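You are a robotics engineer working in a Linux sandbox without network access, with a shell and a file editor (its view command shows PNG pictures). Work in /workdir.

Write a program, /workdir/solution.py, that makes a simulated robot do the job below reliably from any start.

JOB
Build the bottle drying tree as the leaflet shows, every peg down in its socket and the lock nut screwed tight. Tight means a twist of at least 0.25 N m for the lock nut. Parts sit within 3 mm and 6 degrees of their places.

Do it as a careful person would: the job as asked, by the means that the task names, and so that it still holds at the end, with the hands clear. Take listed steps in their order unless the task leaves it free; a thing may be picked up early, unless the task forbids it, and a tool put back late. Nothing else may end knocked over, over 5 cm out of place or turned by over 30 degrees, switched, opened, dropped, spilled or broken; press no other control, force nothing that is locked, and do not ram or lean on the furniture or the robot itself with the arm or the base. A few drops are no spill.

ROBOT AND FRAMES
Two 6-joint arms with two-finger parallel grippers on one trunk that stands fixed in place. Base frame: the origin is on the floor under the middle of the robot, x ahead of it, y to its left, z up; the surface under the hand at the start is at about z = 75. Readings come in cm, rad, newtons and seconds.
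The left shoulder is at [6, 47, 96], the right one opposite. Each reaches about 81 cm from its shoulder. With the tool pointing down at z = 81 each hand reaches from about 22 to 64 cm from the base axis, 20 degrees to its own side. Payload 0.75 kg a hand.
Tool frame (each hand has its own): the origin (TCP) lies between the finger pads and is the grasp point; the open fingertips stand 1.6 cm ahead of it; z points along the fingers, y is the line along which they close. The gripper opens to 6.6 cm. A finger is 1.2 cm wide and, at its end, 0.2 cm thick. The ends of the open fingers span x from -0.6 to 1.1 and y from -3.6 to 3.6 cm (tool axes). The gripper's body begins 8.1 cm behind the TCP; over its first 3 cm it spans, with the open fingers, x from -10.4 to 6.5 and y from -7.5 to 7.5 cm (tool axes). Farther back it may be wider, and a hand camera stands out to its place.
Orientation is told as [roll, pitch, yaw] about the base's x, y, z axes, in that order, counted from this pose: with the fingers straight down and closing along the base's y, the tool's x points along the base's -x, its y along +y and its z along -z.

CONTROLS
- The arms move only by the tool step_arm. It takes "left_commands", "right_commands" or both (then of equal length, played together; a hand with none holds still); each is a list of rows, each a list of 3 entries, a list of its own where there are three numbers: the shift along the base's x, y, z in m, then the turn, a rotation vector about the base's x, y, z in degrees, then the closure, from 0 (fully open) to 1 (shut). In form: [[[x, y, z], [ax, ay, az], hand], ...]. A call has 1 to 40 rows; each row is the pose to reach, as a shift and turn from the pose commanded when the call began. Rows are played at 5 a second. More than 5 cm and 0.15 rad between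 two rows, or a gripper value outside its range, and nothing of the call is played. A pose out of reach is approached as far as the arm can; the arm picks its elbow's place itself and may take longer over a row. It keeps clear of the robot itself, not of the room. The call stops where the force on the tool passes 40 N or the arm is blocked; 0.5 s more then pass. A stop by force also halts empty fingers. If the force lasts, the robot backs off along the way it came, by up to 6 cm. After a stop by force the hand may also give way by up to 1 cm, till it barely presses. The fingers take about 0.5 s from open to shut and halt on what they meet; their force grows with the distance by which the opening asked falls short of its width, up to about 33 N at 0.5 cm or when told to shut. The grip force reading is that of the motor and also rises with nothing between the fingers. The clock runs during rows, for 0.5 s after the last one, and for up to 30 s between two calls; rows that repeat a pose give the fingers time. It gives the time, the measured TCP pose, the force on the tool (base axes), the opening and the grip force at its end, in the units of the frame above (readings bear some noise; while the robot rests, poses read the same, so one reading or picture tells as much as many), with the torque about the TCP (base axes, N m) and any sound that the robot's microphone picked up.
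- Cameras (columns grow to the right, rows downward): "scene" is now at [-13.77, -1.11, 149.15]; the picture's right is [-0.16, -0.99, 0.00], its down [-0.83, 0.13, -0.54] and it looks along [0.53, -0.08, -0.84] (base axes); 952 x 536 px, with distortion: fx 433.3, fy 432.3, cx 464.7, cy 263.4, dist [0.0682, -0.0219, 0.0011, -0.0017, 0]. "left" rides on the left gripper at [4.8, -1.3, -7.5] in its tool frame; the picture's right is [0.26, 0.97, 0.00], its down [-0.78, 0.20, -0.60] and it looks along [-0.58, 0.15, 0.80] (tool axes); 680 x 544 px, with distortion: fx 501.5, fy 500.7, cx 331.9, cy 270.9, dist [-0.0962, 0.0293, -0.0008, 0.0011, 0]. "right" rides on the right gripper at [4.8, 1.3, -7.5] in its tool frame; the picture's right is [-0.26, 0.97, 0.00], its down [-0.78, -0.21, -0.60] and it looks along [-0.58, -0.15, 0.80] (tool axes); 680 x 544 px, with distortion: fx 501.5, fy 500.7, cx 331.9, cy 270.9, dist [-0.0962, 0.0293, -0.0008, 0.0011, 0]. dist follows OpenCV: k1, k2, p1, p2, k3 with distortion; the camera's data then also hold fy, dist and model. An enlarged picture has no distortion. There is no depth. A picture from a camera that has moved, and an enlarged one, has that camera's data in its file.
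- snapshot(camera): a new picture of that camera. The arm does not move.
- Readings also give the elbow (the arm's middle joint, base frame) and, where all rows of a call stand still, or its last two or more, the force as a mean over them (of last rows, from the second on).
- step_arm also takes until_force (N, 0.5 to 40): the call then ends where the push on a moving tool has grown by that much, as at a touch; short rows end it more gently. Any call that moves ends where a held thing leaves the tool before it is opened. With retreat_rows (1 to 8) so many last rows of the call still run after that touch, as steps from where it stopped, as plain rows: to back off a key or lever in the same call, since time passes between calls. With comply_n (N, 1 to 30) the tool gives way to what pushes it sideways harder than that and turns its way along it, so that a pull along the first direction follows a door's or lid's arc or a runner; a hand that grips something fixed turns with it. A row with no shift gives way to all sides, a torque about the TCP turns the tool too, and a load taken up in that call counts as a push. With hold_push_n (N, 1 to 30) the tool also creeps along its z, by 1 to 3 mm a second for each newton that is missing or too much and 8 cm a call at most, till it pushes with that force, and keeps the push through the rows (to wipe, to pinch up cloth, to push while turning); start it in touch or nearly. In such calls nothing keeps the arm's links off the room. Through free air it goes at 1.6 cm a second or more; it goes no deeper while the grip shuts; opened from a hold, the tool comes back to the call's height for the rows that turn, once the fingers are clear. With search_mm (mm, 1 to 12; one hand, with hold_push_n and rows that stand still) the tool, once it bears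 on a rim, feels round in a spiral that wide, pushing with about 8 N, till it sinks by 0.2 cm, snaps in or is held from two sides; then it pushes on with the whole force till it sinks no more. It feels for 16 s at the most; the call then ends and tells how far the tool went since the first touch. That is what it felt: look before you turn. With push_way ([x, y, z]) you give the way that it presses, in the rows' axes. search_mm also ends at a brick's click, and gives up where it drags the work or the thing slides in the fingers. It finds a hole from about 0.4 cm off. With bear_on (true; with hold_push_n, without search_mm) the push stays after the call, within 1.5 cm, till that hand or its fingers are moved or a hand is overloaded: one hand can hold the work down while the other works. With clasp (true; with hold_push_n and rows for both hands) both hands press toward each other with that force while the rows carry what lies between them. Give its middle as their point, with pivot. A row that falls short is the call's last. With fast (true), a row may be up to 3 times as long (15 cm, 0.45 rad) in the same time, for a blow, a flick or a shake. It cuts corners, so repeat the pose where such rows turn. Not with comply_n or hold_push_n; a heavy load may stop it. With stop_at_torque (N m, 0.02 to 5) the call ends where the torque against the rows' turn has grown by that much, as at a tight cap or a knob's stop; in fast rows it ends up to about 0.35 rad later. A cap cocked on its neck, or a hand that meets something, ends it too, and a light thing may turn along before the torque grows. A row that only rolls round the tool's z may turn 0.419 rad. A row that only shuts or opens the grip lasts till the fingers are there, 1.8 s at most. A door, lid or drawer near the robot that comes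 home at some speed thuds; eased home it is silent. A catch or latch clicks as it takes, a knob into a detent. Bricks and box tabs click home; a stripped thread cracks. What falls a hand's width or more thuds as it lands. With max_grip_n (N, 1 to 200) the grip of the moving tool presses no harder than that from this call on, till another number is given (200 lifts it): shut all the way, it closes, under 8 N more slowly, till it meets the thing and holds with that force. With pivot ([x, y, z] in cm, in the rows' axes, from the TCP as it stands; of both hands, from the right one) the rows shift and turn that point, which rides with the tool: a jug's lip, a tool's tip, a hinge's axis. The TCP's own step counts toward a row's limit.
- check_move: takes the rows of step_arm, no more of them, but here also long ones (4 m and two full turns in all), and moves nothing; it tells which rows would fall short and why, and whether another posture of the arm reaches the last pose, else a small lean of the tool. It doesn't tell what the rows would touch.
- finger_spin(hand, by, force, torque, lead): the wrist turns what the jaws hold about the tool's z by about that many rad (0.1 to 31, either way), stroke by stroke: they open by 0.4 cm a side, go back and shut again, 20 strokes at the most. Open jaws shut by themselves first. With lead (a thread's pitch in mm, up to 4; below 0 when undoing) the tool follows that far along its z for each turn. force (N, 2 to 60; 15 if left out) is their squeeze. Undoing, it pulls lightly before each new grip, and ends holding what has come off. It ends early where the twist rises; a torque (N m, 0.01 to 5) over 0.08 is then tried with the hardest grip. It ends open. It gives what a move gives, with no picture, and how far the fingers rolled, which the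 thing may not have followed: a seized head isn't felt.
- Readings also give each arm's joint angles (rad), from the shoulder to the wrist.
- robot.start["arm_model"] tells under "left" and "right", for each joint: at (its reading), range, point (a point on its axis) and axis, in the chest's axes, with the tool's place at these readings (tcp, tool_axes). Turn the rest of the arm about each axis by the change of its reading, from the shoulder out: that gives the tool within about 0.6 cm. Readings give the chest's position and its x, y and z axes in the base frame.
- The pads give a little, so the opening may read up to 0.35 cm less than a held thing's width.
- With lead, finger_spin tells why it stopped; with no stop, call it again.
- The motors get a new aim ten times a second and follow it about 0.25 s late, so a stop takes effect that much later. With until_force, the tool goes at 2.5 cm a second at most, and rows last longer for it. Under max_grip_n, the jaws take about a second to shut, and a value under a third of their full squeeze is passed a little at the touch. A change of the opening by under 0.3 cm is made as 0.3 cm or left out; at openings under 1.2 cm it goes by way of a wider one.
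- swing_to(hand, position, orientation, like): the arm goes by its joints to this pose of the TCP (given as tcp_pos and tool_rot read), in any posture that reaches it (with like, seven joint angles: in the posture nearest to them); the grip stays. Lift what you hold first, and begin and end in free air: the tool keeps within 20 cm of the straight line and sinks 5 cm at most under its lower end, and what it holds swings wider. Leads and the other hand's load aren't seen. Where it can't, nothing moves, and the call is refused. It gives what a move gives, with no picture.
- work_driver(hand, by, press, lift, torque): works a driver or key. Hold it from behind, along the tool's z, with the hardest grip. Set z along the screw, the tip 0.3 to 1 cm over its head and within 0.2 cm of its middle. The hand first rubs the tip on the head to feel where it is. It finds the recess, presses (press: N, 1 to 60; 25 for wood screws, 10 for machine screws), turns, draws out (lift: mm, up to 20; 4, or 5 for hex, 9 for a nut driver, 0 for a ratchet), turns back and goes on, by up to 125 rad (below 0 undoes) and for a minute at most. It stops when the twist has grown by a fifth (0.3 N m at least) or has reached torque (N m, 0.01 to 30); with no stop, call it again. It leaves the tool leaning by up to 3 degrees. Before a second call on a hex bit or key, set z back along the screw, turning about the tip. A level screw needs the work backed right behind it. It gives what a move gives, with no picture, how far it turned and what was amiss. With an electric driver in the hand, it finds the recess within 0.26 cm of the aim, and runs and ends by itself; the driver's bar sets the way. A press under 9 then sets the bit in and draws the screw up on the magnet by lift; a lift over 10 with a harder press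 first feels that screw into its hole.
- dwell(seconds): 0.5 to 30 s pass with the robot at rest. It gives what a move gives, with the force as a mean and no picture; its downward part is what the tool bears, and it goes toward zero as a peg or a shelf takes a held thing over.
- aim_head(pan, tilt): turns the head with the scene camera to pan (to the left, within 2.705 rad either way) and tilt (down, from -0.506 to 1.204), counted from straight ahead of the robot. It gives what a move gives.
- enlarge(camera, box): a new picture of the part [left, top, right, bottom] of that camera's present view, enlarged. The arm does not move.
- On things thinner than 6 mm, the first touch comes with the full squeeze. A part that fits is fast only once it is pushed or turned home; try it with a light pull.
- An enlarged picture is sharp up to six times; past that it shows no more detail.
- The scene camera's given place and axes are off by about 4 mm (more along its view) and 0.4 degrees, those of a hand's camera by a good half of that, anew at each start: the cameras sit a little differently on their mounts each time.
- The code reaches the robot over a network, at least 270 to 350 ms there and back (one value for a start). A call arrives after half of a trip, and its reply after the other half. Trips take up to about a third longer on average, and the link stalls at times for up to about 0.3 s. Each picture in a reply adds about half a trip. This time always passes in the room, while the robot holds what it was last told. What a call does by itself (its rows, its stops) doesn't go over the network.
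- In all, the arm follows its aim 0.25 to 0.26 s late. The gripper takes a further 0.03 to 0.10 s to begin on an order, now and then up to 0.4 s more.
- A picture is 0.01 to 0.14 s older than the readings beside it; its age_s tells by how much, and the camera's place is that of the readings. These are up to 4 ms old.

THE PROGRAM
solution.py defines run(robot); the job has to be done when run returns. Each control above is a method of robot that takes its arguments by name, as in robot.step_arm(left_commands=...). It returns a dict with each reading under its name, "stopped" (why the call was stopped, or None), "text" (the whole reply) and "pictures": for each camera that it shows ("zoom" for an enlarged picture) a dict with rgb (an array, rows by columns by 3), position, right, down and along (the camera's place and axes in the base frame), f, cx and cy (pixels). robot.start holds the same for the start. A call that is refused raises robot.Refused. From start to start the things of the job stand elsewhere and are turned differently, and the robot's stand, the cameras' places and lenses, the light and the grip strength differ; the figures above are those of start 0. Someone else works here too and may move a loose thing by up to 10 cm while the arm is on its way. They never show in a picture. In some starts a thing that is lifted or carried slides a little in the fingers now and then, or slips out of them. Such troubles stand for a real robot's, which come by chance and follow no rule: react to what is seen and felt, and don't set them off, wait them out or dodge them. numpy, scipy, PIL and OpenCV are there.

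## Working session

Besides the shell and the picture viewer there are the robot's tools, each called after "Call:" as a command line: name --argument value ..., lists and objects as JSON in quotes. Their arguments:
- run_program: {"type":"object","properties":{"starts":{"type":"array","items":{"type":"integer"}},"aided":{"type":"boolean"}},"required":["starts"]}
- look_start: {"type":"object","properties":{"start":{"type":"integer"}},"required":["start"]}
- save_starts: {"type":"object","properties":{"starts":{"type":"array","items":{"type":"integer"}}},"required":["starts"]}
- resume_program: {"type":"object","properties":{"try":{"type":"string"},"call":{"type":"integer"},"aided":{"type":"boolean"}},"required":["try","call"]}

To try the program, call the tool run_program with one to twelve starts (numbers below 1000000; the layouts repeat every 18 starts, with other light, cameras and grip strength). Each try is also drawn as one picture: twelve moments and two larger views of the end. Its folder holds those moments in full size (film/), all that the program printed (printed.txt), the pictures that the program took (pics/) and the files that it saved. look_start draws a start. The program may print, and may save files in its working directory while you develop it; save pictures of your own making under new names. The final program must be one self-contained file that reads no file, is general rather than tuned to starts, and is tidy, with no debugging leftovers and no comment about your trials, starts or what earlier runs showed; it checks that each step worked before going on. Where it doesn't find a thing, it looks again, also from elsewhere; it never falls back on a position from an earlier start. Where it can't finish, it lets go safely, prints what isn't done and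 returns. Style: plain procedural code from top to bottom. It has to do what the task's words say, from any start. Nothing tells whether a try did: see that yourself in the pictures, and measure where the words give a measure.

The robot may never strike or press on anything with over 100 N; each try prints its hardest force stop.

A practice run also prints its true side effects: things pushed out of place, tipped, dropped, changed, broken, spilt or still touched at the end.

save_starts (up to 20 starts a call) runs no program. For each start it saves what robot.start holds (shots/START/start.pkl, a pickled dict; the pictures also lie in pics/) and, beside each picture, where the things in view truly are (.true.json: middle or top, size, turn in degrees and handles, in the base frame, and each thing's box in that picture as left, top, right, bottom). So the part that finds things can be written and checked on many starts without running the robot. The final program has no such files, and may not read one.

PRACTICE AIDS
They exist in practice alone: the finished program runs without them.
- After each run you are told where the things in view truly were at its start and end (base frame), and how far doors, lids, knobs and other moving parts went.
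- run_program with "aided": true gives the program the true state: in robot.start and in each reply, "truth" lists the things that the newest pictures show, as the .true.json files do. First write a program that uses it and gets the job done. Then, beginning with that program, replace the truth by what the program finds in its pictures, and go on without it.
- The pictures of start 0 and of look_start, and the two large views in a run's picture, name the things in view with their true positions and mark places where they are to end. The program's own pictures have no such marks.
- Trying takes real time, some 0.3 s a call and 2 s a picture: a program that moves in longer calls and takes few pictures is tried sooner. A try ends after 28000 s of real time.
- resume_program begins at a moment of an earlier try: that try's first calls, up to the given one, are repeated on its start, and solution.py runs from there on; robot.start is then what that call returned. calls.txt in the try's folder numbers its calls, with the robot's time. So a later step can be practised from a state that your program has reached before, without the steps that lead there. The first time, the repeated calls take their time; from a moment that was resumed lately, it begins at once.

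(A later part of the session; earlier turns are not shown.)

```bash
cd /workdir && cat src/35_planning.py src/40_steps.py src/50_handling.py
```

```text
# ---------------------------------------------------------------- planning

PAD = np.array([0, 0, 0.7])


def other_arm(job, arm):
    return job["arms"]["left" if arm["hand"] == "right" else "right"]


def surroundings(job, arm, but=()):
    """What this arm has to keep off, and what it carries (in its tool frame), as balls."""
    balls, load, tool = [], [np.zeros((0, 4))], inv(pose_of(job, arm))
    for thing in job["things"]:
        if rides_on(thing, arm):
            load.append(moved(thing["shape"], tool @ pose_of(job, thing))["balls"][::3])
        elif not any(thing is other for other in but):
            balls.append(moved(thing["shape"], pose_of(job, thing))["balls"])
    other = other_arm(job, arm)
    pose, _, points = links(other["hand"], joints_of(job, other))
    knobs = [(0, y, -8.5) for y in (-5, 0, 5)] + [(-9, 0, -11.5), (3.5, 0, -8), (0, 0, -3), (-1, 0, -14)]
    knobs = np.vstack([place(pose, knobs), np.linspace(points[2], points[3], 7)])
    balls.append(np.c_[knobs, np.full(len(knobs), 4.0)])
    return {"hand": arm["hand"], "balls": np.vstack(balls), "load": np.vstack(load), "board": pose_of(job, job["board"])}


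def floor_under(room, points):
    """The height of what lies under points: the board, the table, unknown things far out, or the robot's stand."""
    local = np.abs(place(inv(room["board"]), points))
    out = np.maximum(local[:, 0] - SIZE["board_x"], local[:, 1] - SIZE["board_y"])
    floor = room["board"][2, 3] - SIZE["board_h"] * (out > 0.4) + np.clip(1.3 * (local[:, 1] - SIZE["board_y"] - 14), 0, 24)
    return np.where(points[:, 0] < 17, np.maximum(floor, 90), floor)


@functools.cache
def gripper_body(hand, width):
    blocks = gripper_blocks(hand, width)
    return np.vstack(blocks), np.array([hull(block) for block in blocks])


def clearance(room, pose, width, loaded=False):
    """The least gap between the gripper at this pose, and perhaps its load, and the surroundings."""
    corners, solids = gripper_body(room["hand"], round(width, 1))
    corners, balls = place(pose, corners), room["balls"]
    gaps = [np.min(corners[:, 2] - floor_under(room, corners)), 6.0]
    local = place(inv(pose), balls[:, :3])
    near = np.all(np.abs(local - [-3, 0, -5]) < [14, 13, 21], axis=1)
    if near.any():
        reach = (solids[..., :3] @ local[near].T + solids[..., 3:]).max(1)
        gaps.append(np.min(reach - balls[near, 3]))
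    if loaded and len(room["load"]):
        load = place(pose, room["load"][:, :3])
        gaps.append(np.min(load[:, 2] - room["load"][:, 3] - floor_under(room, load)))
        if near.any():
            gaps.append(np.min(cdist(load, balls[near, :3]) - balls[near, 3] - room["load"][:, 3:]))
    return float(min(gaps))


def ease(hand, pose):
    """How far, in rad, the arm at this pose is from the nearest of its limits."""
    joints = backward(hand, pose)
    wrist = pose[:3, 3] - HAND * pose[:3, 2] - shoulder(hand)
    short = min(UPPER + FORE - norm(wrist), norm(wrist[:2]) - 14, 0)
    return float(min(np.min(joints - LOWEST), np.min(HIGHEST - joints))) + short / 10


def merit(room, pose, width, needed=0.25):
    """Rates a pose by its reach and clearance: 0 where both are ample, below -10 where it can't be taken."""
    reach = ease(room["hand"], pose)
    if reach < 0:
        return -20 + 10 * reach
    gap = clearance(room, pose, width) - needed
    return -20 + gap if gap < 0 else -2 * np.exp(-reach / 0.12) - 2 * np.exp(-gap / 0.4)


def arc(start, goal, first, last, count):
    """Joint angles from start to goal, easing in and out, with the shoulder drawn up on the way."""
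    t = np.linspace(0, 1, count + 1)[1:, None]
    lift = 3 * t * (1 - t) * ((1 - t) * first + t * last)
    return start + (3 - 2 * t) * t * t * (goal - start) - lift * np.eye(6)[1]


def way_out(room, pose, width):
    """Joint angles along the shortest straight way from a tight place into the open."""
    least, back = clearance(room, pose, width, True), -pose[:3, 2]
    home = unit((shoulder(room["hand"]) - pose[:3, 3]) * [1, 1, 0])
    ways = [(min(least, 3), [pose])]
    for way in (back, Z, home, back + Z, back + home, Z + home):
        poses, gap = [pose], least
        while gap < 3 and len(poses) < 10:
            poses = poses + [frame(1.3 * unit(way)) @ poses[-1]]
            gap = clearance(room, poses[-1], width, True)
            if gap < least - 0.15 or ease(room["hand"], poses[-1]) < -0.05:
                break
            ways.append((min(gap, 3) - 0.03 * len(poses), poses))
    return [backward(room["hand"], step) for step in max(ways, key=lambda way: way[0])[1]]


def route(room, begin, goal, width):
    """Joint angles along the lowest arc that is clear, leaving and entering tight places straight; None if there is none."""
    hand = room["hand"]
    leave, enter = (way_out(room, pose, width) for pose in (begin, goal))
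    start, end = leave[-1], enter[-1]
    wanted = min(2.5, *(clearance(room, forward(hand, joints), width, True) - 0.1 for joints in (start, end)))
    best, chosen = min(wanted, 0.6), None
    for lifts in sorted(itertools.product((0, 0.12, 0.3, 0.55, 0.9), repeat=2), key=sum):
        poses = [forward(hand, joints) for joints in (start, *arc(start, end, *lifts, 10))]
        steps = [twist_to(a, b) for a, b in zip(poses, poses[1:])]
        count = int(10 * max(max(norm(step[:3]) / 3.6, norm(step[3:]) / 0.12) for step in steps)) + 3
        path = arc(start, end, *lifts, 2 * count)
        gap = min(clearance(room, forward(hand, joints), width, True) for joints in path)
        if gap >= best and path[:, 1].min() > LOWEST[1]:
            best, chosen = gap, [*leave[1:], *path[1::2], *enter[::-1]]
            if gap >= wanted:
                break
    return chosen


def rest_pose(hand):
    return frame([28, -56 * SIDE[hand], 108], tool_axes(-0.4 * SIDE[hand], 0))


def travel(job, arm, goal, may_ask=True):
    """Takes the tool to a pose by a clear way; if need be, the other arm makes room first."""
    check(ease(arm["hand"], goal) > -0.1, f"a pose is out of the {arm['hand']} arm's reach")
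    other, room = other_arm(job, arm), surroundings(job, arm)
    begin, path = pose_of(job, arm), None
    for stops in ([], [frame(18 * Z) @ begin], [rest_pose(arm["hand"])], [frame(10 * Z) @ begin, frame(10 * Z) @ goal]):
        if path is None and all(ease(arm["hand"], stop) > 0 for stop in stops):
            legs = [route(room, a, b, arm["width"]) for a, b in zip([begin, *stops], [*stops, goal])]
            path = sum(legs, []) if all(legs) else None
    crowded = norm(pose_of(job, other)[:3, 3] - goal[:3, 3]) < 12
    if may_ask and (path is None or crowded):
        travel(job, other, rest_pose(other["hand"]), False)
        return travel(job, arm, goal, False)
    check(path is not None, f"there is no clear way for the {arm['hand']} arm")
    glide(job, arm, path)


# ---------------------------------------------------------------- looking

def observe(job, names, needed=(), around=None, radius=7.0, enough=0.58):
    """Takes a picture with each camera and fits all parts to them; the scene camera enlarges round a point.

    Tells whether the pictures agree with the belief, and show the needed things."""
    views = [look(job, name, around if name == "scene" else None, radius) for name in names]
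    parts = [thing for thing in job["things"] if is_part(thing)]
    held = [[part] for part in parts if "hand" in part["parent"]]
    groups = [[part for part in parts if "hand" not in part["parent"]], *held]
    result = None
    for wanted in (0.74, 0.68, enough):
        result = fit(job, views, groups, result and result["mean"])
        if agreement(parts) > max(wanted, enough) and result["surprise"] < 80 and all(one["match"] > 0.5 for one in needed):
            adopt(job, result)
            return True
    return False


def gaze(job, arm, point, azimuth, tilt, distance):
    """The tool pose that puts a point into the open part of the hand camera's view."""
    axes = tool_axes(azimuth, tilt)
    lens = job["cameras"][arm["hand"]]["anchor"][:3, 3]
    return frame(point - axes @ (lens + distance * unit([-0.5, -0.1 * SIDE[arm["hand"]], 0.86])), axes)


def watch(job, arm, point, distance=26, slant=30):
    """Sets a hand where its camera has the point in view, at about that tilt of the tool in degrees."""
    room, toward = surroundings(job, arm), heading(point - shoulder(arm["hand"]))
    goals = [(merit(room, pose, OPENING, 2.5) - abs(turn) / 100 - abs(tilt - slant) / 100 - extra / 10, tilt, turn, extra, pose)
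             for tilt in range(-10, 46, 10) for turn in (-25, 0, 25) for extra in (0, 6)
             for pose in [gaze(job, arm, point, toward + turn * DEG, tilt * DEG, distance + extra)]]
    if max(goals)[0] > -10 and norm(twist_to(pose_of(job, arm), max(goals)[-1])) > 2:
        travel(job, arm, max(goals)[-1], False)
    if arm["closure"] and held_by(job, arm) is None:
        set_grip(job, arm, OPENING)


def held_by(job, arm):
    return next((thing for thing in job["things"] if thing["parent"] is arm), None)


def rest(job):
    for hand, arm in job["arms"].items():
        if norm(twist_to(pose_of(job, arm), rest_pose(hand))) > 2:
            travel(job, arm, rest_pose(hand))


def hunt(job, with_hands=True):
    """Looks for all lost things: over the whole board, then closer, then with the hands' cameras."""
    board = pose_of(job, job["board"])
    find_lost(job, [look(job, "scene", place(board, [-7, y, z]), 23) for y, z in ((-27, 3), (0, 6), (25, 3))], 0.6)
    if missing(job):
        find_lost(job, [look(job, "scene", place(board, [x, y, 2]), 13) for x in (-19, 0) for y in (-34, -12, 12, 34)], 0.55)
    for y, x in itertools.product((-26, -8, 8, 26), (-17, 0)):
        if missing(job) and with_hands:
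            arm = job["arms"]["left" if y > 0 else "right"]
            rest(job)
            watch(job, arm, place(board, [x, y, 0]), 34, -10)
            find_lost(job, [look(job, arm["hand"])], 0.55)


def survey(job):
    """Clears the view and finds the board with the things on it."""
    for hand, arm in job["arms"].items():
        swing(job, arm, backward(hand, rest_pose(hand)))
    for pan, tilt in ((-0.1, 0.8), (0.1, 0.7), (-0.3, 0.7), (0, 0.95)):
        aim_head(job, pan, tilt)
        find_at_patches(job, [job["overview"]], [job["base"]], 0.4)
        if not job["base"]["lost"]:
            find_board(job)
            hunt(job, False)
            break
    check(not job["base"]["lost"], "the base is not found")


def calibrate(job, arm):
    """Learns the arm's joint errors from three views of the base in different postures."""
    point = pose_of(job, job["base"])[:3, 3] + 9 * Z
    toward, views = heading(point - shoulder(arm["hand"])), 0
    for turn, tilt in ((0, 15), (-28, 25), (28, 25), (0, 35), (-14, 10), (14, 10)):
        goal = gaze(job, arm, point, toward + turn * DEG, tilt * DEG, 36)
        if views < 3 and merit(surroundings(job, arm), goal, OPENING, 3) > -10:
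            travel(job, arm, goal)
            loosen(job, job["base"], doubt(0, [0, 0, 3]))
            views += observe(job, [arm["hand"]], [job["base"]], enough=0.66)
    travel(job, arm, rest_pose(arm["hand"]))
    check(views >= 2, f"the {arm['hand']} camera does not find the base")
    arm["calibrated"] = True


# ---------------------------------------------------------------- taking and letting go

WIDTH = {"ring": 3.7, "red": 4.0, "green": 4.0, "long": 1.2, "short": 1.2, "nut": 4.5, "base": 0.95}
FULL_GRIP = 200


def grip_at(height, azimuth, tilt):
    """The tool's pose in a part's frame, with the pads on the part's axis."""
    return frame(height * Z, tool_axes(azimuth, tilt)) @ frame(-PAD)


def grip_of(job, arm, part):
    return inv(pose_of(job, part)) @ pose_of(job, arm)


def origin_in_tool(job, arm, part):
    return inv(grip_of(job, arm, part))[:3, 3]


def grips(arm, part):
    return abs(arm["width"] + 0.15 - WIDTH[part["kind"]]) < 0.45


def height_over(job, part, mouth):
    return place(inv(mouth), pose_of(job, part)[:3, 3])[2]


def jostle(job, thing, shift=0.2, turn=2.0):
    """Allows for the thing, or what it rides on, having been shifted and turned a little on the board."""
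    while thing["parent"] is not job["board"]:
        thing = thing["parent"]
    loosen(job, thing, doubt([shift, shift, 0.01], [0.05, 0.05, turn]))


def approach(job, arm, thing, grip, opening, cameras):
    """Looks at the thing from close by and brings the open fingers round it."""
    set_grip(job, arm, opening)
    travel(job, arm, pose_of(job, thing) @ grip @ frame(-5.5 * Z))
    jostle(job, thing)
    if not observe(job, cameras, [thing]):
        mislay(job, thing)
        raise Trouble(f"the {NAME[thing['kind']]} is not where it was")
    for back, within in ((2.5, 0.2), (0, 0.12)):
        goal = pose_of(job, thing) @ grip @ frame(-back * Z)
        go(job, arm, goal)
        settle(job, arm, goal, within, PAD, 3)


def shut_on(job, arm, part):
    """Shuts the fingers, which centre the part between them; it then rides on the hand."""
    set_grip(job, arm, 0)
    check(grips(arm, part), f"the fingers have missed the {NAME[part['kind']]}")
    pads, tool = grip_of(job, arm, part) @ frame(PAD), pose_of(job, arm)
    axis, point = pads[2, :3], place(inv(pads), pads[2, 3] * Z)
    centring = frame(point * [1, 0, 1], turn_onto(axis, axis * [1, 0, 1])) @ frame(-point)
    attach(job, part, arm, tool @ frame(PAD) @ centring @ inv(pads), doubt([0.15, 0.04, 0.15], [1.5, 3, 1.5], pads))
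    loosen(job, part, doubt(0, [0, 0, 4]))


def pick(job, arm, part, grip, opening):
    approach(job, arm, part, grip, opening, [arm["hand"]])
    part["haunts"] = [haunt(job, part["parent"], pose_of(job, part))]
    shut_on(job, arm, part)
    part["taken at"] = pose_of(job, arm)
    go(job, arm, frame(3.5 * Z) @ part["taken at"], free=False)
    check(grips(arm, part), f"the {NAME[part['kind']]} has slipped out of the fingers")


def put_back(job, arm):
    """Sets a held part down where it was taken."""
    part = held_by(job, arm)
    travel(job, arm, frame(3.5 * Z) @ part["taken at"])
    go(job, arm, frame(0.1 * Z) @ part["taken at"], 0.3, free=False)
    set_grip(job, arm, min(WIDTH[part["kind"]] + 2, OPENING))
    set_lost(job, part, True)
    go(job, arm, pose_of(job, arm) @ frame(-5 * Z))


def look_at_held(job, arm, part, cameras=("left", "right")):
    """Finds how the part sits in the fingers, in which it may have slid."""
    check(grips(arm, part), f"the {NAME[part['kind']]} has slipped out of the fingers")
    for slack in (1, 5):
        loosen(job, part, slack ** 2 * doubt([0.1, 0.02, 0.1], [0.5, 2, 0.5], grip_of(job, arm, part) @ frame(PAD)))
        if observe(job, cameras, [part], pose_of(job, part)[:3, 3]):
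            return
    raise Trouble(f"the {NAME[part['kind']]} is not seen at its place")


def hover(job, arm, part, pose):
    goal = pose @ grip_of(job, arm, part)
    go(job, arm, goal, 0.4)
    settle(job, arm, goal, 0.1, origin_in_tool(job, arm, part), 3)


def press(job, arm, part, poses, forces):
    """Leads the held part through poses, pressing it down with these forces."""
    grip = grip_of(job, arm, part)
    bear(job, arm, [pose @ grip for pose in poses], -np.outer(forces, Z), origin_in_tool(job, arm, part))


# ---------------------------------------------------------------- rings and hubs

GRIP_HEIGHT = {"ring": 1.4, "red": 3.7, "green": 3.7}
THICKNESS = {"ring": SIZE["ring_h"], "red": SIZE["hub_h"], "green": SIZE["hub_h"]}


def stack_top(job):
    return SIZE["collar_h"] + sum(THICKNESS.get(thing["kind"], 0) for thing in job["all"] if thing["placed"])


def on_post(job, height, yaw=0.0):
    return pose_of(job, job["base"]) @ frame(height * Z, rot(Z * yaw))


def way_down(job, room, kind, grip):
    """The best of a part's four turns on the post: a rating, the turn, and how low the hand can guide the part."""
    ways, toward = [], heading(on_post(job, 0)[:3, 3] - shoulder(room["hand"]))
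    for yaw in np.arange(4) * 90 * DEG:
        low, rating = SIZE["stud_h"] + 1.2, 0.0
        for height in np.linspace(low, stack_top(job) + 0.15, 14):
            tool = on_post(job, height, yaw) @ grip
            reach = ease(room["hand"], tool)
            if reach < 0.02 or clearance(room, tool, WIDTH[kind] + 1.2) < 0.45:
                break
            low, rating = height, min(rating, -2 * np.exp(-reach / 0.12))
        fall, askew = low - stack_top(job), abs(wrap(heading(tool[:3, 2]) - toward))
        ways.append((rating - 0.2 * fall - 0.5 * max(0, fall - 4) - askew - 20 * (low > SIZE["post_h"] - 2), yaw, low))
    return max(ways)


def plan_sleeve(job, arm, kind):
    """Chooses a part of the kind and the grip on it."""
    room, plans = surroundings(job, arm), []
    azimuths = np.arange(45 if kind == "red" else 0, 360, 10 if kind == "ring" else 90)
    for azimuth, tilt in itertools.product(azimuths * DEG, np.arange(25, 61, 5) * DEG):
        grip, down = grip_at(GRIP_HEIGHT[kind], azimuth, tilt), None
        for part in job["things"]:
            if part["kind"] == kind and not part["placed"]:
                rating = min(merit(room, pose_of(job, part) @ grip @ frame(-back * Z), OPENING) for back in (0, 5.5))
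                if rating > -10:
                    down = down or way_down(job, room, kind, grip)
                    plans.append((rating + down[0] - abs(tilt - 0.7), len(plans), part, grip))
    check(plans and max(plans)[0] > -20, f"no {NAME[kind]} is found within reach")
    return max(plans)[2:]


def show_ring(job, arm, ring):
    """Holds the ring so that the head's camera looks through its square hole, to learn its turn in the fingers."""
    room, grip, eye, goals = surroundings(job, arm), grip_of(job, arm, ring), job["overview"]["pose"][:3, 3], []
    hole = place(inv(grip), square(SIZE["hole"], SIZE["ring_h"]))
    for x, y, yaw, aside in itertools.product((30, 36), (-26, -18), np.arange(0, 360, 15) * DEG, (0.35, 0.45, 0.55)):
        point = np.array([x, y, BOARD_TOP + 19])
        tool = frame(point, turn_onto(Z, unit(eye - point) * (1 - aside) + Z * aside) @ rot(Z * yaw)) @ grip
        if not hidden(hole, place(inv(tool), eye), gripper_body(arm["hand"], WIDTH["ring"])[1][2:]).any():
            wrist = backward(arm["hand"], tool)[3:]
            goals.append((merit(room, tool, WIDTH["ring"], 3) - 0.3 * (abs(wrist[0]) + abs(wrist[2])) - aside, len(goals), tool))
    if goals and max(goals)[0] > -10:
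        travel(job, arm, max(goals)[2])
        look_at_held(job, arm, ring, ["right", "scene"])


def slip_on(job, arm, part, yaw):
    """Presses the part over the post's bevel, in a light grip in which it can shift to fit; tells whether it is on."""
    crown = on_post(job, SIZE["post_h"], yaw)
    hover(job, arm, part, frame(0.7 * Z) @ crown)
    press(job, arm, part, [frame(height * Z) @ crown for height in (0.3, 0.1, 0)], (0, 0, 2))
    set_grip(job, arm, 0, max_grip_n=7)
    press(job, arm, part, [crown] * 8, range(3, 11))
    set_grip(job, arm, 0, max_grip_n=FULL_GRIP)
    height = height_over(job, part, crown)
    if height < -0.4:
        press(job, arm, part, [frame((height - depth) * Z) @ crown for depth in (0, 0.3, 0.6, 0.9)], [5] * 4)
    return height_over(job, part, crown) < min(height - 0.5, -0.9)


def put_sleeve(job, kind):
    arm, base = job["arms"]["right"], job["base"]
    watch(job, job["arms"]["left"], on_post(job, SIZE["stud_h"])[:3, 3])
    if held_by(job, arm) is None:
        pick(job, arm, *plan_sleeve(job, arm, kind), OPENING)
    part = held_by(job, arm)
    if kind == "ring":
        show_ring(job, arm, part)
    rating, yaw, low = way_down(job, surroundings(job, arm), kind, grip_of(job, arm, part))
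    part["haunts"].append(haunt(job, base, on_post(job, stack_top(job), yaw), True))
    for _ in range(2 if rating > -20 else 0):
        travel(job, arm, on_post(job, SIZE["stud_h"] + 1.2, yaw) @ grip_of(job, arm, part))
        jostle(job, base, 0.1, 1)
        look_at_held(job, arm, part)
        if slip_on(job, arm, part, yaw):
            return lower_sleeve(job, arm, part, yaw, low)
        go(job, arm, on_post(job, SIZE["stud_h"] + 1.2, yaw) @ grip_of(job, arm, part), free=False)
    put_back(job, arm)
    raise Trouble(f"the {NAME[kind]} does not go over the post")


def lower_sleeve(job, arm, part, yaw, low):
    """Guides the part down the post as far as the hand can go, lets go and looks whether it is on the stack."""
    try:
        if low < height_over(job, part, on_post(job, 0)):
            go(job, arm, on_post(job, low, yaw) @ grip_of(job, arm, part), free=False)
    finally:
        set_grip(job, arm, WIDTH[part["kind"]] + 1.2)
        part["haunts"].append(haunt(job, job["base"], on_post(job, height_over(job, part, on_post(job, 0)), yaw)))
        attach(job, part, job["base"], on_post(job, stack_top(job), yaw), doubt([0.03, 0.03, 0.1], [0.3, 0.3, 1.5]))
        go(job, arm, pose_of(job, arm) @ frame(-6 * Z))
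        jostle(job, part, 0.3, 3)
        part["placed"] = observe(job, ["right", "left", "scene"], [part], pose_of(job, part)[:3, 3], 12)
        set_lost(job, part, not part["placed"])
    check(part["placed"], f"the {NAME[part['kind']]} is not down on the stack")
```

```bash
cd /workdir && cat src/60_pegs.py src/70_nut.py src/80_run.py w/debug.py
```

```text
# ---------------------------------------------------------------- turning the base

STUD_OPENING = 2.6


def plan_turn(job, arm, turn):
    """The grip on the stud from which the hand can swing the base round by that angle; None if there is none."""
    tree, pose, plans = group_of(job, job["base"]), on_post(job, 0), []
    pegs_only = surroundings(job, arm, [thing for thing in tree if thing["kind"] not in PEG_LENGTH])
    beside = surroundings(job, arm, tree)
    toward = heading(pose[:3, 3] - shoulder(arm["hand"])) - heading(pose[:3, 0])
    for tilt, aside in itertools.product(np.arange(20, 66, 5) * DEG, np.arange(-20, 21, 10) * DEG):
        grip = grip_at(max(22.5, stack_top(job) + 0.15 + 0.9 * np.cos(tilt) + 0.6 * np.sin(tilt)), toward + aside - turn / 2, tilt)
        rating = min(merit(room, pose @ spin(Z * yaw) @ grip @ frame(-back * Z), STUD_OPENING, 0.4)
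                     for room, yaw in ((pegs_only, 0), (beside, turn / 2 - aside), (beside, turn)) for back in (0, 5.5))
        plans.append((rating - abs(tilt - 0.6) - abs(aside), len(plans), grip))
    return max(plans)[2] if max(plans)[0] > (-2 if abs(turn) > 50 * DEG else -10) else None


def turn_base(job, turn):
    """Takes the base by its stud, lifts it a little and turns it, by as much of the angle as the arm can."""
    arm, base = job["arms"]["right"], job["base"]
    watch(job, job["arms"]["left"], on_post(job, stack_top(job))[:3, 3], 32)
    while (grip := plan_turn(job, arm, turn)) is None:
        turn /= 2
        check(abs(turn) > 10 * DEG, "the base is out of reach")
    approach(job, arm, base, grip, STUD_OPENING, ["right", "left"])
    set_grip(job, arm, 0)
    check(grips(arm, base), "the fingers have missed the stud")
    start, grip = on_post(job, 0), grip_of(job, arm, base)
    weight = 4 + 0.2 * len(group_of(job, base))
    yaws = np.r_[0, 0, np.linspace(0, turn, int(abs(turn) / 0.07) + 2), [turn] * 4]
    lifts = np.r_[0.3, 0.7, np.ones(len(yaws) - 6), 0.7, 0.3, 0, -0.1]
    poses = [start @ frame(0.25 * lift * Z, rot(Z * yaw)) @ grip for yaw, lift in zip(yaws, lifts)]
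    bear(job, arm, poses, np.outer(weight * lifts, Z), PAD)
    set_grip(job, arm, STUD_OPENING)
    attach(job, base, job["board"], start @ spin(Z * turn), doubt([0.3, 0.3, 0.02], [0.1, 0.1, 3]))
    go(job, arm, pose_of(job, arm) @ frame(-5 * Z))
    check(observe(job, ["left", "scene"], [base], on_post(job, 10)[:3, 3], 16), "the base has not turned with the hand")


# ---------------------------------------------------------------- pegs

PEG_DEPTH, PEG_OPENING = 2.3, 3.0


def in_socket(job, hub, index, height, yaw=0.0):
    """A peg's pose with its end this far out of the socket's mouth."""
    return pose_of(job, hub) @ socket_pose(hub["kind"], index) @ frame(height * Z, rot(Z * yaw))


def present_socket(job, hub):
    """Turns the base, if need be, till a free socket faces the left arm; gives that socket."""
    filled = [peg["socket"] for peg in job["all"] if peg["parent"] is hub and peg["placed"]]
    for _ in range(5):
        facing = heading(shoulder("left") - on_post(job, 0)[:3, 3])
        turns = {index: wrap(facing - heading(in_socket(job, hub, index, 0)[:3, 2])) for index in range(4) if index not in filled}
        index = min(turns, key=lambda index: abs(turns[index]))
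        if abs(turns[index]) < 15 * DEG:
            return index
        turn_base(job, turns[index])
    raise Trouble("the base does not turn")


def way_in(job, room, hub, index, grip):
    """The best turn of a peg in this grip about its own axis for going into the socket: a rating and the turn."""
    ways = []
    for yaw in np.arange(0, 360, 15) * DEG:
        tools = [in_socket(job, hub, index, height, yaw) @ grip for height in (-PEG_DEPTH, 2.5)]
        ways.append((min(merit(room, tool, PEG_OPENING) for tool in tools) - 0.5 * abs(tools[0][2, 1]), yaw))
    return max(ways)


def plan_peg(job, arm, kind, hub, index):
    """Chooses a peg and the grip on it."""
    room, plans = surroundings(job, arm), []
    for tilt in np.arange(0, 26, 5) * DEG:
        entry = way_in(job, room, hub, index, grip_at(PEG_LENGTH[kind] - 1.2, 0, tilt))[0]
        for peg in job["things"]:
            if peg["kind"] == kind and not peg["placed"]:
                pose = pose_of(job, peg)
                for turn in np.arange(-40, 41, 20) * DEG:
                    azimuth = heading(pose[:3, 3] - shoulder(arm["hand"])) + turn - heading(pose[:3, 0])
                    grip = grip_at(PEG_LENGTH[kind] - 1.2, azimuth, tilt)
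                    rating = min(merit(room, pose @ grip @ frame(-back * Z), PEG_OPENING) for back in (0, 5.5))
                    plans.append((rating + entry - 3 * tilt - 0.3 * abs(turn), len(plans), peg, grip))
    check(plans and max(plans)[0] > -20, f"no {NAME[kind]} is found within reach")
    return max(plans)[2:]


def put_peg(job, kind):
    arm, hubs = job["arms"]["left"], [thing for thing in job["things"] if thing["placed"] and thing["kind"] in ("red", "green")]
    hub = max(hubs, key=lambda thing: pose_of(job, thing)[2, 3])
    index = present_socket(job, hub)
    watch(job, job["arms"]["right"], in_socket(job, hub, index, 2)[:3, 3], 28)
    if held_by(job, arm) is None:
        pick(job, arm, *plan_peg(job, arm, kind, hub, index), PEG_OPENING)
    peg = held_by(job, arm)
    peg["socket"], yaw = index, way_in(job, surroundings(job, arm), hub, index, grip_of(job, arm, peg))[1]
    travel(job, arm, in_socket(job, hub, index, 2.0, yaw) @ grip_of(job, arm, peg))
    for _ in range(3):
        for height in (1.0, 0.4):
            look_at_held(job, arm, peg)
            hover(job, arm, peg, in_socket(job, hub, index, height, yaw))
        go(job, arm, in_socket(job, hub, index, -1.2, yaw) @ grip_of(job, arm, peg), 0.35, free=False)
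        if height_over(job, peg, in_socket(job, hub, index, 0)) < -0.65:
            return seat_peg(job, arm, peg, hub, yaw)
        go(job, arm, in_socket(job, hub, index, 2.0, yaw) @ grip_of(job, arm, peg), free=False)
        jostle(job, hub, 0.3, 3)
    raise Trouble("the peg does not go into its socket")


def seat_peg(job, arm, peg, hub, yaw):
    """Pushes the peg to the bottom of its socket, lets go and looks whether it is down."""
    index, grip = peg["socket"], grip_of(job, arm, peg)
    peg["haunts"].append(haunt(job, hub, in_socket(job, hub, index, -PEG_DEPTH, yaw), True))
    for attempt in range(3):
        if attempt:
            approach(job, arm, peg, grip, PEG_OPENING, ["left", "right"])
            shut_on(job, arm, peg)
        go(job, arm, in_socket(job, hub, index, -PEG_DEPTH - 0.15 - 0.4 * attempt, yaw) @ grip_of(job, arm, peg), 0.25, free=False)
        set_grip(job, arm, PEG_OPENING)
        attach(job, peg, hub, in_socket(job, hub, index, -PEG_DEPTH, yaw), doubt([0.03, 0.03, 0.5], [1.5, 1.5, 0.01]))
        go(job, arm, pose_of(job, arm) @ frame(-4 * Z))
        jostle(job, hub)
        if not observe(job, ["left", "right"], [peg]):
            set_lost(job, peg, True)
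            raise Trouble("the peg is not seen in its socket")
        if height_over(job, peg, in_socket(job, hub, index, -PEG_DEPTH)) < 0.25:
            peg["placed"] = True
            return
    raise Trouble("the peg does not go down in its socket")


# ---------------------------------------------------------------- the lock nut
# The hand swings round the stud, so that its fingers turn the nut about the stud's axis.

NUT_GRIP, NUT_OPENING, NUT_TWIST = 2.35, 5.7, 0.5


def nut_tool(job, height, azimuth, tilt):
    """The tool's pose on the nut at this height on the stud; the azimuth counts from the robot's x."""
    return frame(on_post(job, height)[:3, 3]) @ grip_at(NUT_GRIP, azimuth, tilt)


def stroke_range(job, room, height, tilt):
    """The azimuths between which the hand can swing round the stud, first the one from which it tightens."""
    ends = [heading(on_post(job, 0)[:3, 3] - shoulder(room["hand"]))] * 2
    for side, step in enumerate((5 * DEG, -5 * DEG)):
        for _ in range(12):
            tool = nut_tool(job, height, ends[side] + step, tilt)
            reach = min(ease(room["hand"], pose) for pose in (tool, frame(2 * Z) @ tool, tool @ frame(-5 * Z)))
            if reach < 0.1 or clearance(room, tool, NUT_OPENING) < 0.4:
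                break
            ends[side] += step
    return ends


def plan_nut(job, nut):
    """Chooses the arm and the grip with which the nut is set on the stud and given its first turn."""
    plans = []
    for arm, tilt in itertools.product(job["arms"].values(), np.arange(10, 61, 5) * DEG):
        room, pose = surroundings(job, arm), pose_of(job, nut)
        first, last = stroke_range(job, room, SIZE["stud_h"] - 0.3, tilt)
        for azimuth in np.arange(0, 360, 15) * DEG:
            grip = grip_at(NUT_GRIP, azimuth, tilt)
            rating = min(merit(room, pose @ grip @ frame(-back * Z), OPENING) for back in (0, 5.5))
            plans.append((rating + 2 * (first - last) - abs(tilt - 0.7) - 20 * (first - last < 0.5), len(plans), arm, nut, grip))
    check(max(plans)[0] > -10, "the lock nut is out of reach")
    return max(plans)[2:]


def on_stud(job, nut, depth):
    """Whether the nut sits square on the stud, and at least that far down from its tip."""
    pose = inv(on_post(job, SIZE["stud_h"])) @ pose_of(job, nut)
    return norm(pose[:2, 3]) < 0.2 and pose[2, 3] < -depth and angle(pose[:3, 2], Z) < 5 * DEG


def put_nut(job):
    nut, tip = job["nut"], SIZE["stud_h"]
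    check(not nut["lost"], "the lock nut is not found")
    if "hand" not in nut["parent"]:
        rest(job)
        pick(job, *plan_nut(job, nut), OPENING)
    arm = nut["parent"]
    grip = grip_of(job, arm, nut)
    first, last = stroke_range(job, surroundings(job, arm), tip - 0.3, angle(grip[:3, 2], -Z))
    yaw = first - heading(-grip[:3, 0]) - heading(on_post(job, 0)[:3, 0])
    nut["haunts"].append(haunt(job, job["base"], on_post(job, tip - 0.25), True))
    for _ in range(3):
        travel(job, arm, on_post(job, tip + 1.5, yaw) @ grip_of(job, arm, nut))
        watch(job, other_arm(job, arm), on_post(job, tip)[:3, 3], 30)
        for height in (0.5, 0.3):
            look_at_held(job, arm, nut)
            hover(job, arm, nut, on_post(job, tip + height, yaw))
        press(job, arm, nut, [on_post(job, tip, yaw)] * 6, range(1, 7))
        yaws = np.linspace(yaw, yaw - first + last, 26)
        press(job, arm, nut, [on_post(job, tip - 0.1, turn) for turn in yaws], [4] * len(yaws))
        jostle(job, job["base"])
        look_at_held(job, arm, nut)
        if on_stud(job, nut, 0.12):
            height = height_over(job, nut, on_post(job, 0))
            press(job, arm, nut, [on_post(job, height, yaws[-1])] * 2, [0, 0])
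            set_grip(job, arm, NUT_OPENING)
            attach(job, nut, job["base"], on_post(job, height), doubt([0.05, 0.05, 0.2], [2, 2, 0.1]))
            nut["placed"] = True
            return go(job, arm, pose_of(job, arm) @ frame(-5 * Z))
        go(job, arm, on_post(job, tip + 1.5, yaws[-1]) @ grip_of(job, arm, nut), free=False)
    raise Trouble("the lock nut does not take on its thread")


def plan_strokes(job):
    """The arm and the tilt that give the longest strokes on the nut, all the way down."""
    plans = []
    for arm, tilt in itertools.product(job["arms"].values(), np.arange(10, 66, 5) * DEG):
        room = surroundings(job, arm, [job["nut"]])
        spans = [np.subtract(*stroke_range(job, room, height, tilt)) for height in (stack_top(job), SIZE["stud_h"])]
        plans.append((min(spans) - 0.5 * abs(tilt - 0.7), len(plans), arm, tilt))
    check(max(plans)[0] > 0, "the lock nut is out of reach")
    return max(plans)[2:]


def stroke(job, arm, height, azimuths, tilt):
    """Turns the nut through the azimuths; tells whether the twist has risen to that of a tight nut."""
    set_grip(job, arm, 0)
    check(grips(arm, job["nut"]), "the fingers have missed the lock nut")
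    push = -2 * Z * (height > SIZE["stud_h"] - 0.45)
    try:
        bear(job, arm, [nut_tool(job, height, azimuth, tilt) for azimuth in azimuths], push, PAD, stop_at_torque=NUT_TWIST)
    except Trouble:
        if "torque" not in job["reply"]["stopped"]:
            raise
    risen = bool(job["reply"]["stopped"]) or job["reply"][arm["hand"] + "_moment"][2] > NUT_TWIST + 0.3
    set_grip(job, arm, NUT_OPENING)
    return risen


def tighten_nut(job):
    nut, rises = job["nut"], 0
    rest(job)
    arm, tilt = plan_strokes(job)
    watch(job, other_arm(job, arm), on_post(job, SIZE["stud_h"])[:3, 3], 32)
    set_grip(job, arm, NUT_OPENING)
    for count in range(50):
        height = height_over(job, nut, on_post(job, 0))
        first, last = stroke_range(job, surroundings(job, arm, [nut]), height, tilt)
        if count == 0:
            travel(job, arm, nut_tool(job, height, first, tilt) @ frame(-4 * Z))
            go(job, arm, nut_tool(job, height, first, tilt))
        else:
            back = np.linspace(heading(pose_of(job, arm)[:3, 2]), first, 16)
            glide(job, arm, [backward(arm["hand"], nut_tool(job, height, azimuth, tilt)) for azimuth in back])
        loosen(job, nut, doubt([0.02, 0.02, 0.1], [0.5, 0.5, 0.1]))
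        jostle(job, nut, 0.2, 4)
        check(observe(job, ["left", "right"], [nut]) and on_stud(job, nut, 0.1), "the lock nut is not seen on the stud")
        height = height_over(job, nut, on_post(job, 0))
        gap = height - stack_top(job)
        if rises >= 2 and gap < 0.15:
            job["tight"] = True
            return go(job, arm, pose_of(job, arm) @ frame(-5 * Z))
        settle(job, arm, nut_tool(job, height, first, tilt), 0.15, PAD, 2)
        azimuths = np.linspace(first, last, int((first - last) / (1.5 * DEG if gap < 0.15 else 4.5 * DEG)) + 2)
        rises = rises + 1 if stroke(job, arm, height, azimuths, tilt) else 0
    raise Trouble("the lock nut does not get tight")


# ---------------------------------------------------------------- the whole job

ORDER = ["ring", "red", *["long"] * 4, "ring", "green", *["long"] * 4, "ring", "red", *["short"] * 4, "nut"]


def progress(job):
    return sum(thing["placed"] for thing in job["all"])


def free_hands(job):
    """Opens each hand that holds no loose part."""
    for arm in job["arms"].values():
        part = held_by(job, arm)
        if part is not None and not grips(arm, part):
            set_lost(job, part, True)
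        if arm["closure"] == 1:
            width = 0 if held_by(job, arm) is not None else min(arm["width"] + 1.4, OPENING)
            set_grip(job, arm, width, max_grip_n=FULL_GRIP)


def regain(job):
    """Clears the view and finds all things that stand on the board anew."""
    free_hands(job)
    rest(job)
    for thing in job["things"]:
        if thing["parent"] is job["board"] and is_needed(job, thing):
            mislay(job, thing)
    hunt(job)


def next_step(job, after_trouble):
    if job["board"]["lost"]:
        survey(job)
    elif after_trouble:
        regain(job)
    check(not job["base"]["lost"], "the base is not found")
    for arm in job["arms"].values():
        if not arm["calibrated"]:
            calibrate(job, arm)
    if missing(job) and progress(job) == 0 and not after_trouble:
        hunt(job)
    kind = ORDER[progress(job)] if progress(job) < len(ORDER) else None
    if kind in THICKNESS:
        put_sleeve(job, kind)
    elif kind in PEG_LENGTH:
        put_peg(job, kind)
    elif kind == "nut":
        put_nut(job)
    else:
        tighten_nut(job)


def leave(job):
    """Sets down what is held and takes the hands away."""
    free_hands(job)
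    for arm in job["arms"].values():
        if held_by(job, arm) is not None:
            put_back(job, arm)
    rest(job)


def run(robot):
    job, troubles, after_trouble = new_job(robot), [], False
    while not job["tight"] and troubles.count(progress(job)) < 5:
        try:
            next_step(job, after_trouble)
            after_trouble = False
        except (Trouble, robot.Refused) as trouble:
            print(f"Step {progress(job) + 1}: {trouble}.")
            troubles.append(progress(job))
            after_trouble = True
    try:
        leave(job)
    except (Trouble, robot.Refused) as trouble:
        print(f"The hands are not clear: {trouble}.")
    left_out = [NAME[kind] for kind in ORDER[progress(job):]]
    if left_out:
        print("Not fitted: " + ", ".join(left_out) + ".")
    print("The tree is built and its lock nut is tight." if job["tight"] else "The lock nut is not tight.")


# ======== development only
import pickle, time, os
np.set_printoptions(precision=2,suppress=True,linewidth=200)
LOG=open('log.txt','w'); T0=time.time(); DBG={'n':0,'job':None}
def log(*a):
    j=DBG['job']; print('[%5.0f %5.0f]'%(j['reply']['time_s'] if j else 0,time.time()-T0),*a,file=LOG,flush=True)
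_new_job=new_job
def new_job(robot):
    DBG['job']=_new_job(robot); return DBG['job']
def lean(job):
    return {k:v for k,v in job.items() if k not in('robot','overview','reply')}
_look=look; _fit=fit; _observe=observe
def fit(job,views,groups,start=None):
    k={'start':start}
    if not DBG.get('obs'): return _fit(job,views,groups,**k)
    DBG['n']+=start is None; n=DBG['n']; things=[t for g in groups for t in g]
    if start is None: dump('f%03d.pkl'%n,job,views,groups)
    before=[pose_of(job,t) for t in things]; cam=[v['pose'] for v in views]
    r=_fit(job,views,groups,**k); m=job['mean']; job['mean']=r['mean']; follow(job,views); o=[]
    for t,b in zip(things,before):
        if t['seen']>150:
            d=twist_to(b,pose_of(job,t)); o.append('%s %.2f/%d'%(t['kind'],t['match'],t['seen'])+(' d%.2f,%.1f'%(norm(d[:3]),norm(d[3:])/DEG) if norm(d[:3])>.1 or norm(d[3:])>.02 else ''))
    log('fit',n,'surprise %.1f'%r['surprise'],'cam',' '.join('%.2f,%.2f'%(norm(twist_to(c,v['pose'])[:3]),norm(twist_to(c,v['pose'])[3:])/DEG) for c,v in zip(cam,views)),'|',' '.join(o))
    job['mean']=m; follow(job,views)
    return r
def observe(job,*a,**k):
    DBG['obs']=1
    try: r=_observe(job,*a,**k)
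    finally: DBG['obs']=0
    if not r: log('  REJECTED')
    return r
_take_in=take_in
def take_in(job,reply):
    t=reply.get('text','')
    if reply.get('stopped') or 'sound' in t.lower() or 'heard' in t.lower(): log('  REPLY',reply.get('stopped'),[l for l in t.split('\n') if not l.startswith(('left_','right_','chest','head','time'))])
    return _take_in(job,reply)
_play=play; MOT=open('motion.txt','w')
def play(job,arm,aims,**k):
    try: return _play(job,arm,aims,**k)
    finally:
        h=arm['hand']; r=job['reply']
        print(r['time_s'],SIDE[h],int(bool(r['stopped']) or bool(k)),*np.round(np.r_[arm['aim'],arm['read'],arm['ways'],r[h+'_force'],r[h+'_moment'],joint_error(job,arm)],5),file=MOT,flush=True)
def status(job,arm,goal=None,tag=''):
    h=arm['hand']; r=job['reply']; p=pose_of(job,arm)
    log(tag,h,'tcp',p[:3,3],'' if goal is None else 'miss %s %s'%(twist_to(goal,p)[:3],twist_to(goal,p)[3:]/DEG),'F',r[h+'_force'],'M',r[h+'_moment'],'w',arm['width'],'lead',np.round((arm['aim']-arm['read'])*1000).astype(int),''.join('+' if w>0 else '-' for w in arm['ways']))
def traced(name):
    f=globals()[name]
    def g(job,*a,**k):
        r=f(job,*a,**k); arm=next((x for x in a if isinstance(x,dict) and 'hand' in x),None); goal=next((x for x in a if isinstance(x,np.ndarray) and x.shape==(4,4)),None)
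        if arm is not None: status(job,arm,goal,name+('' if r is None else ' %s'%np.round(r,2)))
        return r
    globals()[name]=g
for _n in ('travel','go','settle','set_grip'): traced(_n)
class Counted:
    def __init__(s,robot,n=0): s.r=robot; s.n=n; s.start=robot.start; s.Refused=robot.Refused
    def __getattr__(s,name):
        f=getattr(s.r,name)
        def g(**k):
            s.n+=1; return f(**k)
        return g
_new_job2=new_job
def new_job(robot): return _new_job2(Counted(robot))
START=int(os.getcwd().split('start')[-1].split('_')[0]) if 'start' in os.getcwd() else 0
def wrapf(name,after):
    f=globals()[name]
    def g(job,*a,**k):
        t=time.process_time(); r=f(job,*a,**k); log(name.upper(),after(job,r,*a,**k),'cpu %.1f'%(time.process_time()-t)); return r
    globals()[name]=g
def _g(job,part,grip): P=pose_of(job,part); return '%s %s az %.0f tilt %.0f'%(part['kind'],P[:3,3],heading(-(P@grip)[:3,0])/DEG,angle(grip[:3,2],-Z)/DEG)
def _b(job): P=pose_of(job,job['base']); return 'base %s %.1f'%(P[:3,3],heading(P[:3,0])/DEG)
def _rel(job,part,M=None): P=inv(pose_of(job,job['base']) if M is None else M)@pose_of(job,part); return str(np.r_[P[:3,3],np.array([*P[:2,2],wrap(heading(P[:3,0]),np.pi/2)])/DEG])
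wrapf('plan_sleeve',lambda job,r,arm,kind:_g(job,*r)+' down %s'%np.array(way_down(job,surroundings(job,arm),kind,r[1])))
wrapf('plan_peg',lambda job,r,*a:_g(job,*r))
wrapf('plan_nut',lambda job,r,*a:r[0]['hand']+' '+_g(job,*r[1:]))
wrapf('plan_turn',lambda job,r,arm,turn:'%.0f '%(turn/DEG)+('none' if r is None else _g(job,job['base'],r)))
wrapf('plan_strokes',lambda job,r:'%s tilt %.0f'%(r[0]['hand'],r[1]/DEG))
wrapf('turn_base',lambda job,r,turn:_b(job))
wrapf('look_at_held',lambda job,r,arm,part,*a:'%s %.2f pads %s rel %s'%(part['kind'],part['match'],np.r_[(grip_of(job,arm,part)@frame(PAD))[:3,3],heading(-grip_of(job,arm,part)[:3,0])/DEG,angle(grip_of(job,arm,part)[:3,2],-Z)/DEG],_rel(job,part)))
wrapf('press',lambda job,r,arm,part,*a:_rel(job,part)+' F %s'%job['reply'][arm['hand']+'_force'])
wrapf('slip_on',lambda job,r,*a:r)
wrapf('lower_sleeve',lambda job,r,arm,part,yaw,low:'%s %.2f low %.1f %s %s'%(part['kind'],part['match'],low,_rel(job,part),_b(job)))
wrapf('seat_peg',lambda job,r,arm,peg,hub,yaw:'%.2f %s %s'%(peg['match'],_rel(job,peg,in_socket(job,hub,peg['socket'],0)),_b(job)))
wrapf('stroke',lambda job,r,arm,h,az,tilt:'%s h %.2f %.0f..%.0f ended %.0f %s'%(r,h,az[0]/DEG,az[-1]/DEG,heading(pose_of(job,arm)[:3,2])/DEG,_b(job)))
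wrapf('bear',lambda job,r,arm,poses,*a,**k:'miss %s M %s w %s'%(twist_to(poses[-1],pose_of(job,arm))*[1,1,1,57.3,57.3,57.3],job['reply'][arm['hand']+'_moment'],arm['width']))
wrapf('hunt',lambda job,r,*a:'missing %s | '%[t['kind'] for t in missing(job)]+' '.join('%s %.2f %s'%(t['kind'],t.get('match',0),np.round(pose_of(job,t)[:2,3],1)) for t in job['things'] if t['parent'] is job['board']))
_find_lost=find_lost
def dump(name,job,views,groups):
    shapes=[t.pop('shape') for t in job['all']]; d=lean(job); d['overview']={k:v for k,v in job['overview'].items() if k in('camera','focal','centre','dist','pose')}
    V=[{k:(cv2.imencode('.png',v)[1] if k=='rgb' else v) for k,v in w.items() if k in('camera','rgb','focal','centre','dist','screens','pose')} for w in views]
    pickle.dump((d,V,groups),open(name,'wb'))
    for t,s in zip(job['all'],shapes): t['shape']=s
def find_lost(job,views,enough):
    DBG['n']+=1; dump('f%03d.pkl'%DBG['n'],job,views,[]); r=_find_lost(job,views,enough); log('find_lost',DBG['n'],[t['kind'] for t in missing(job)])
_next=next_step
def next_step(job,after):
    log('STEP',progress(job)+1,after)
    try: return _next(job,after)
    except Exception as e: log('TROUBLE',repr(e)); raise
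```

```bash
cd /workdir && ./build.sh w/debug.py && python3 -c "import ast;ast.parse(open('solution.py').read())" && head -c 600 build.sh; df -h /workdir | tail -1; du -sh runs
```

```text
1935 solution.py
#!/bin/sh
# ./build.sh [dev files...]  -> solution.py
cd /workdir; cat src/[0-9]*.py "$@" > solution.py; python3 -m py_compile solution.py && wc -l solution.py
/dev/vda        252G  3.3G   78G   4% /
1.8G	runs
```

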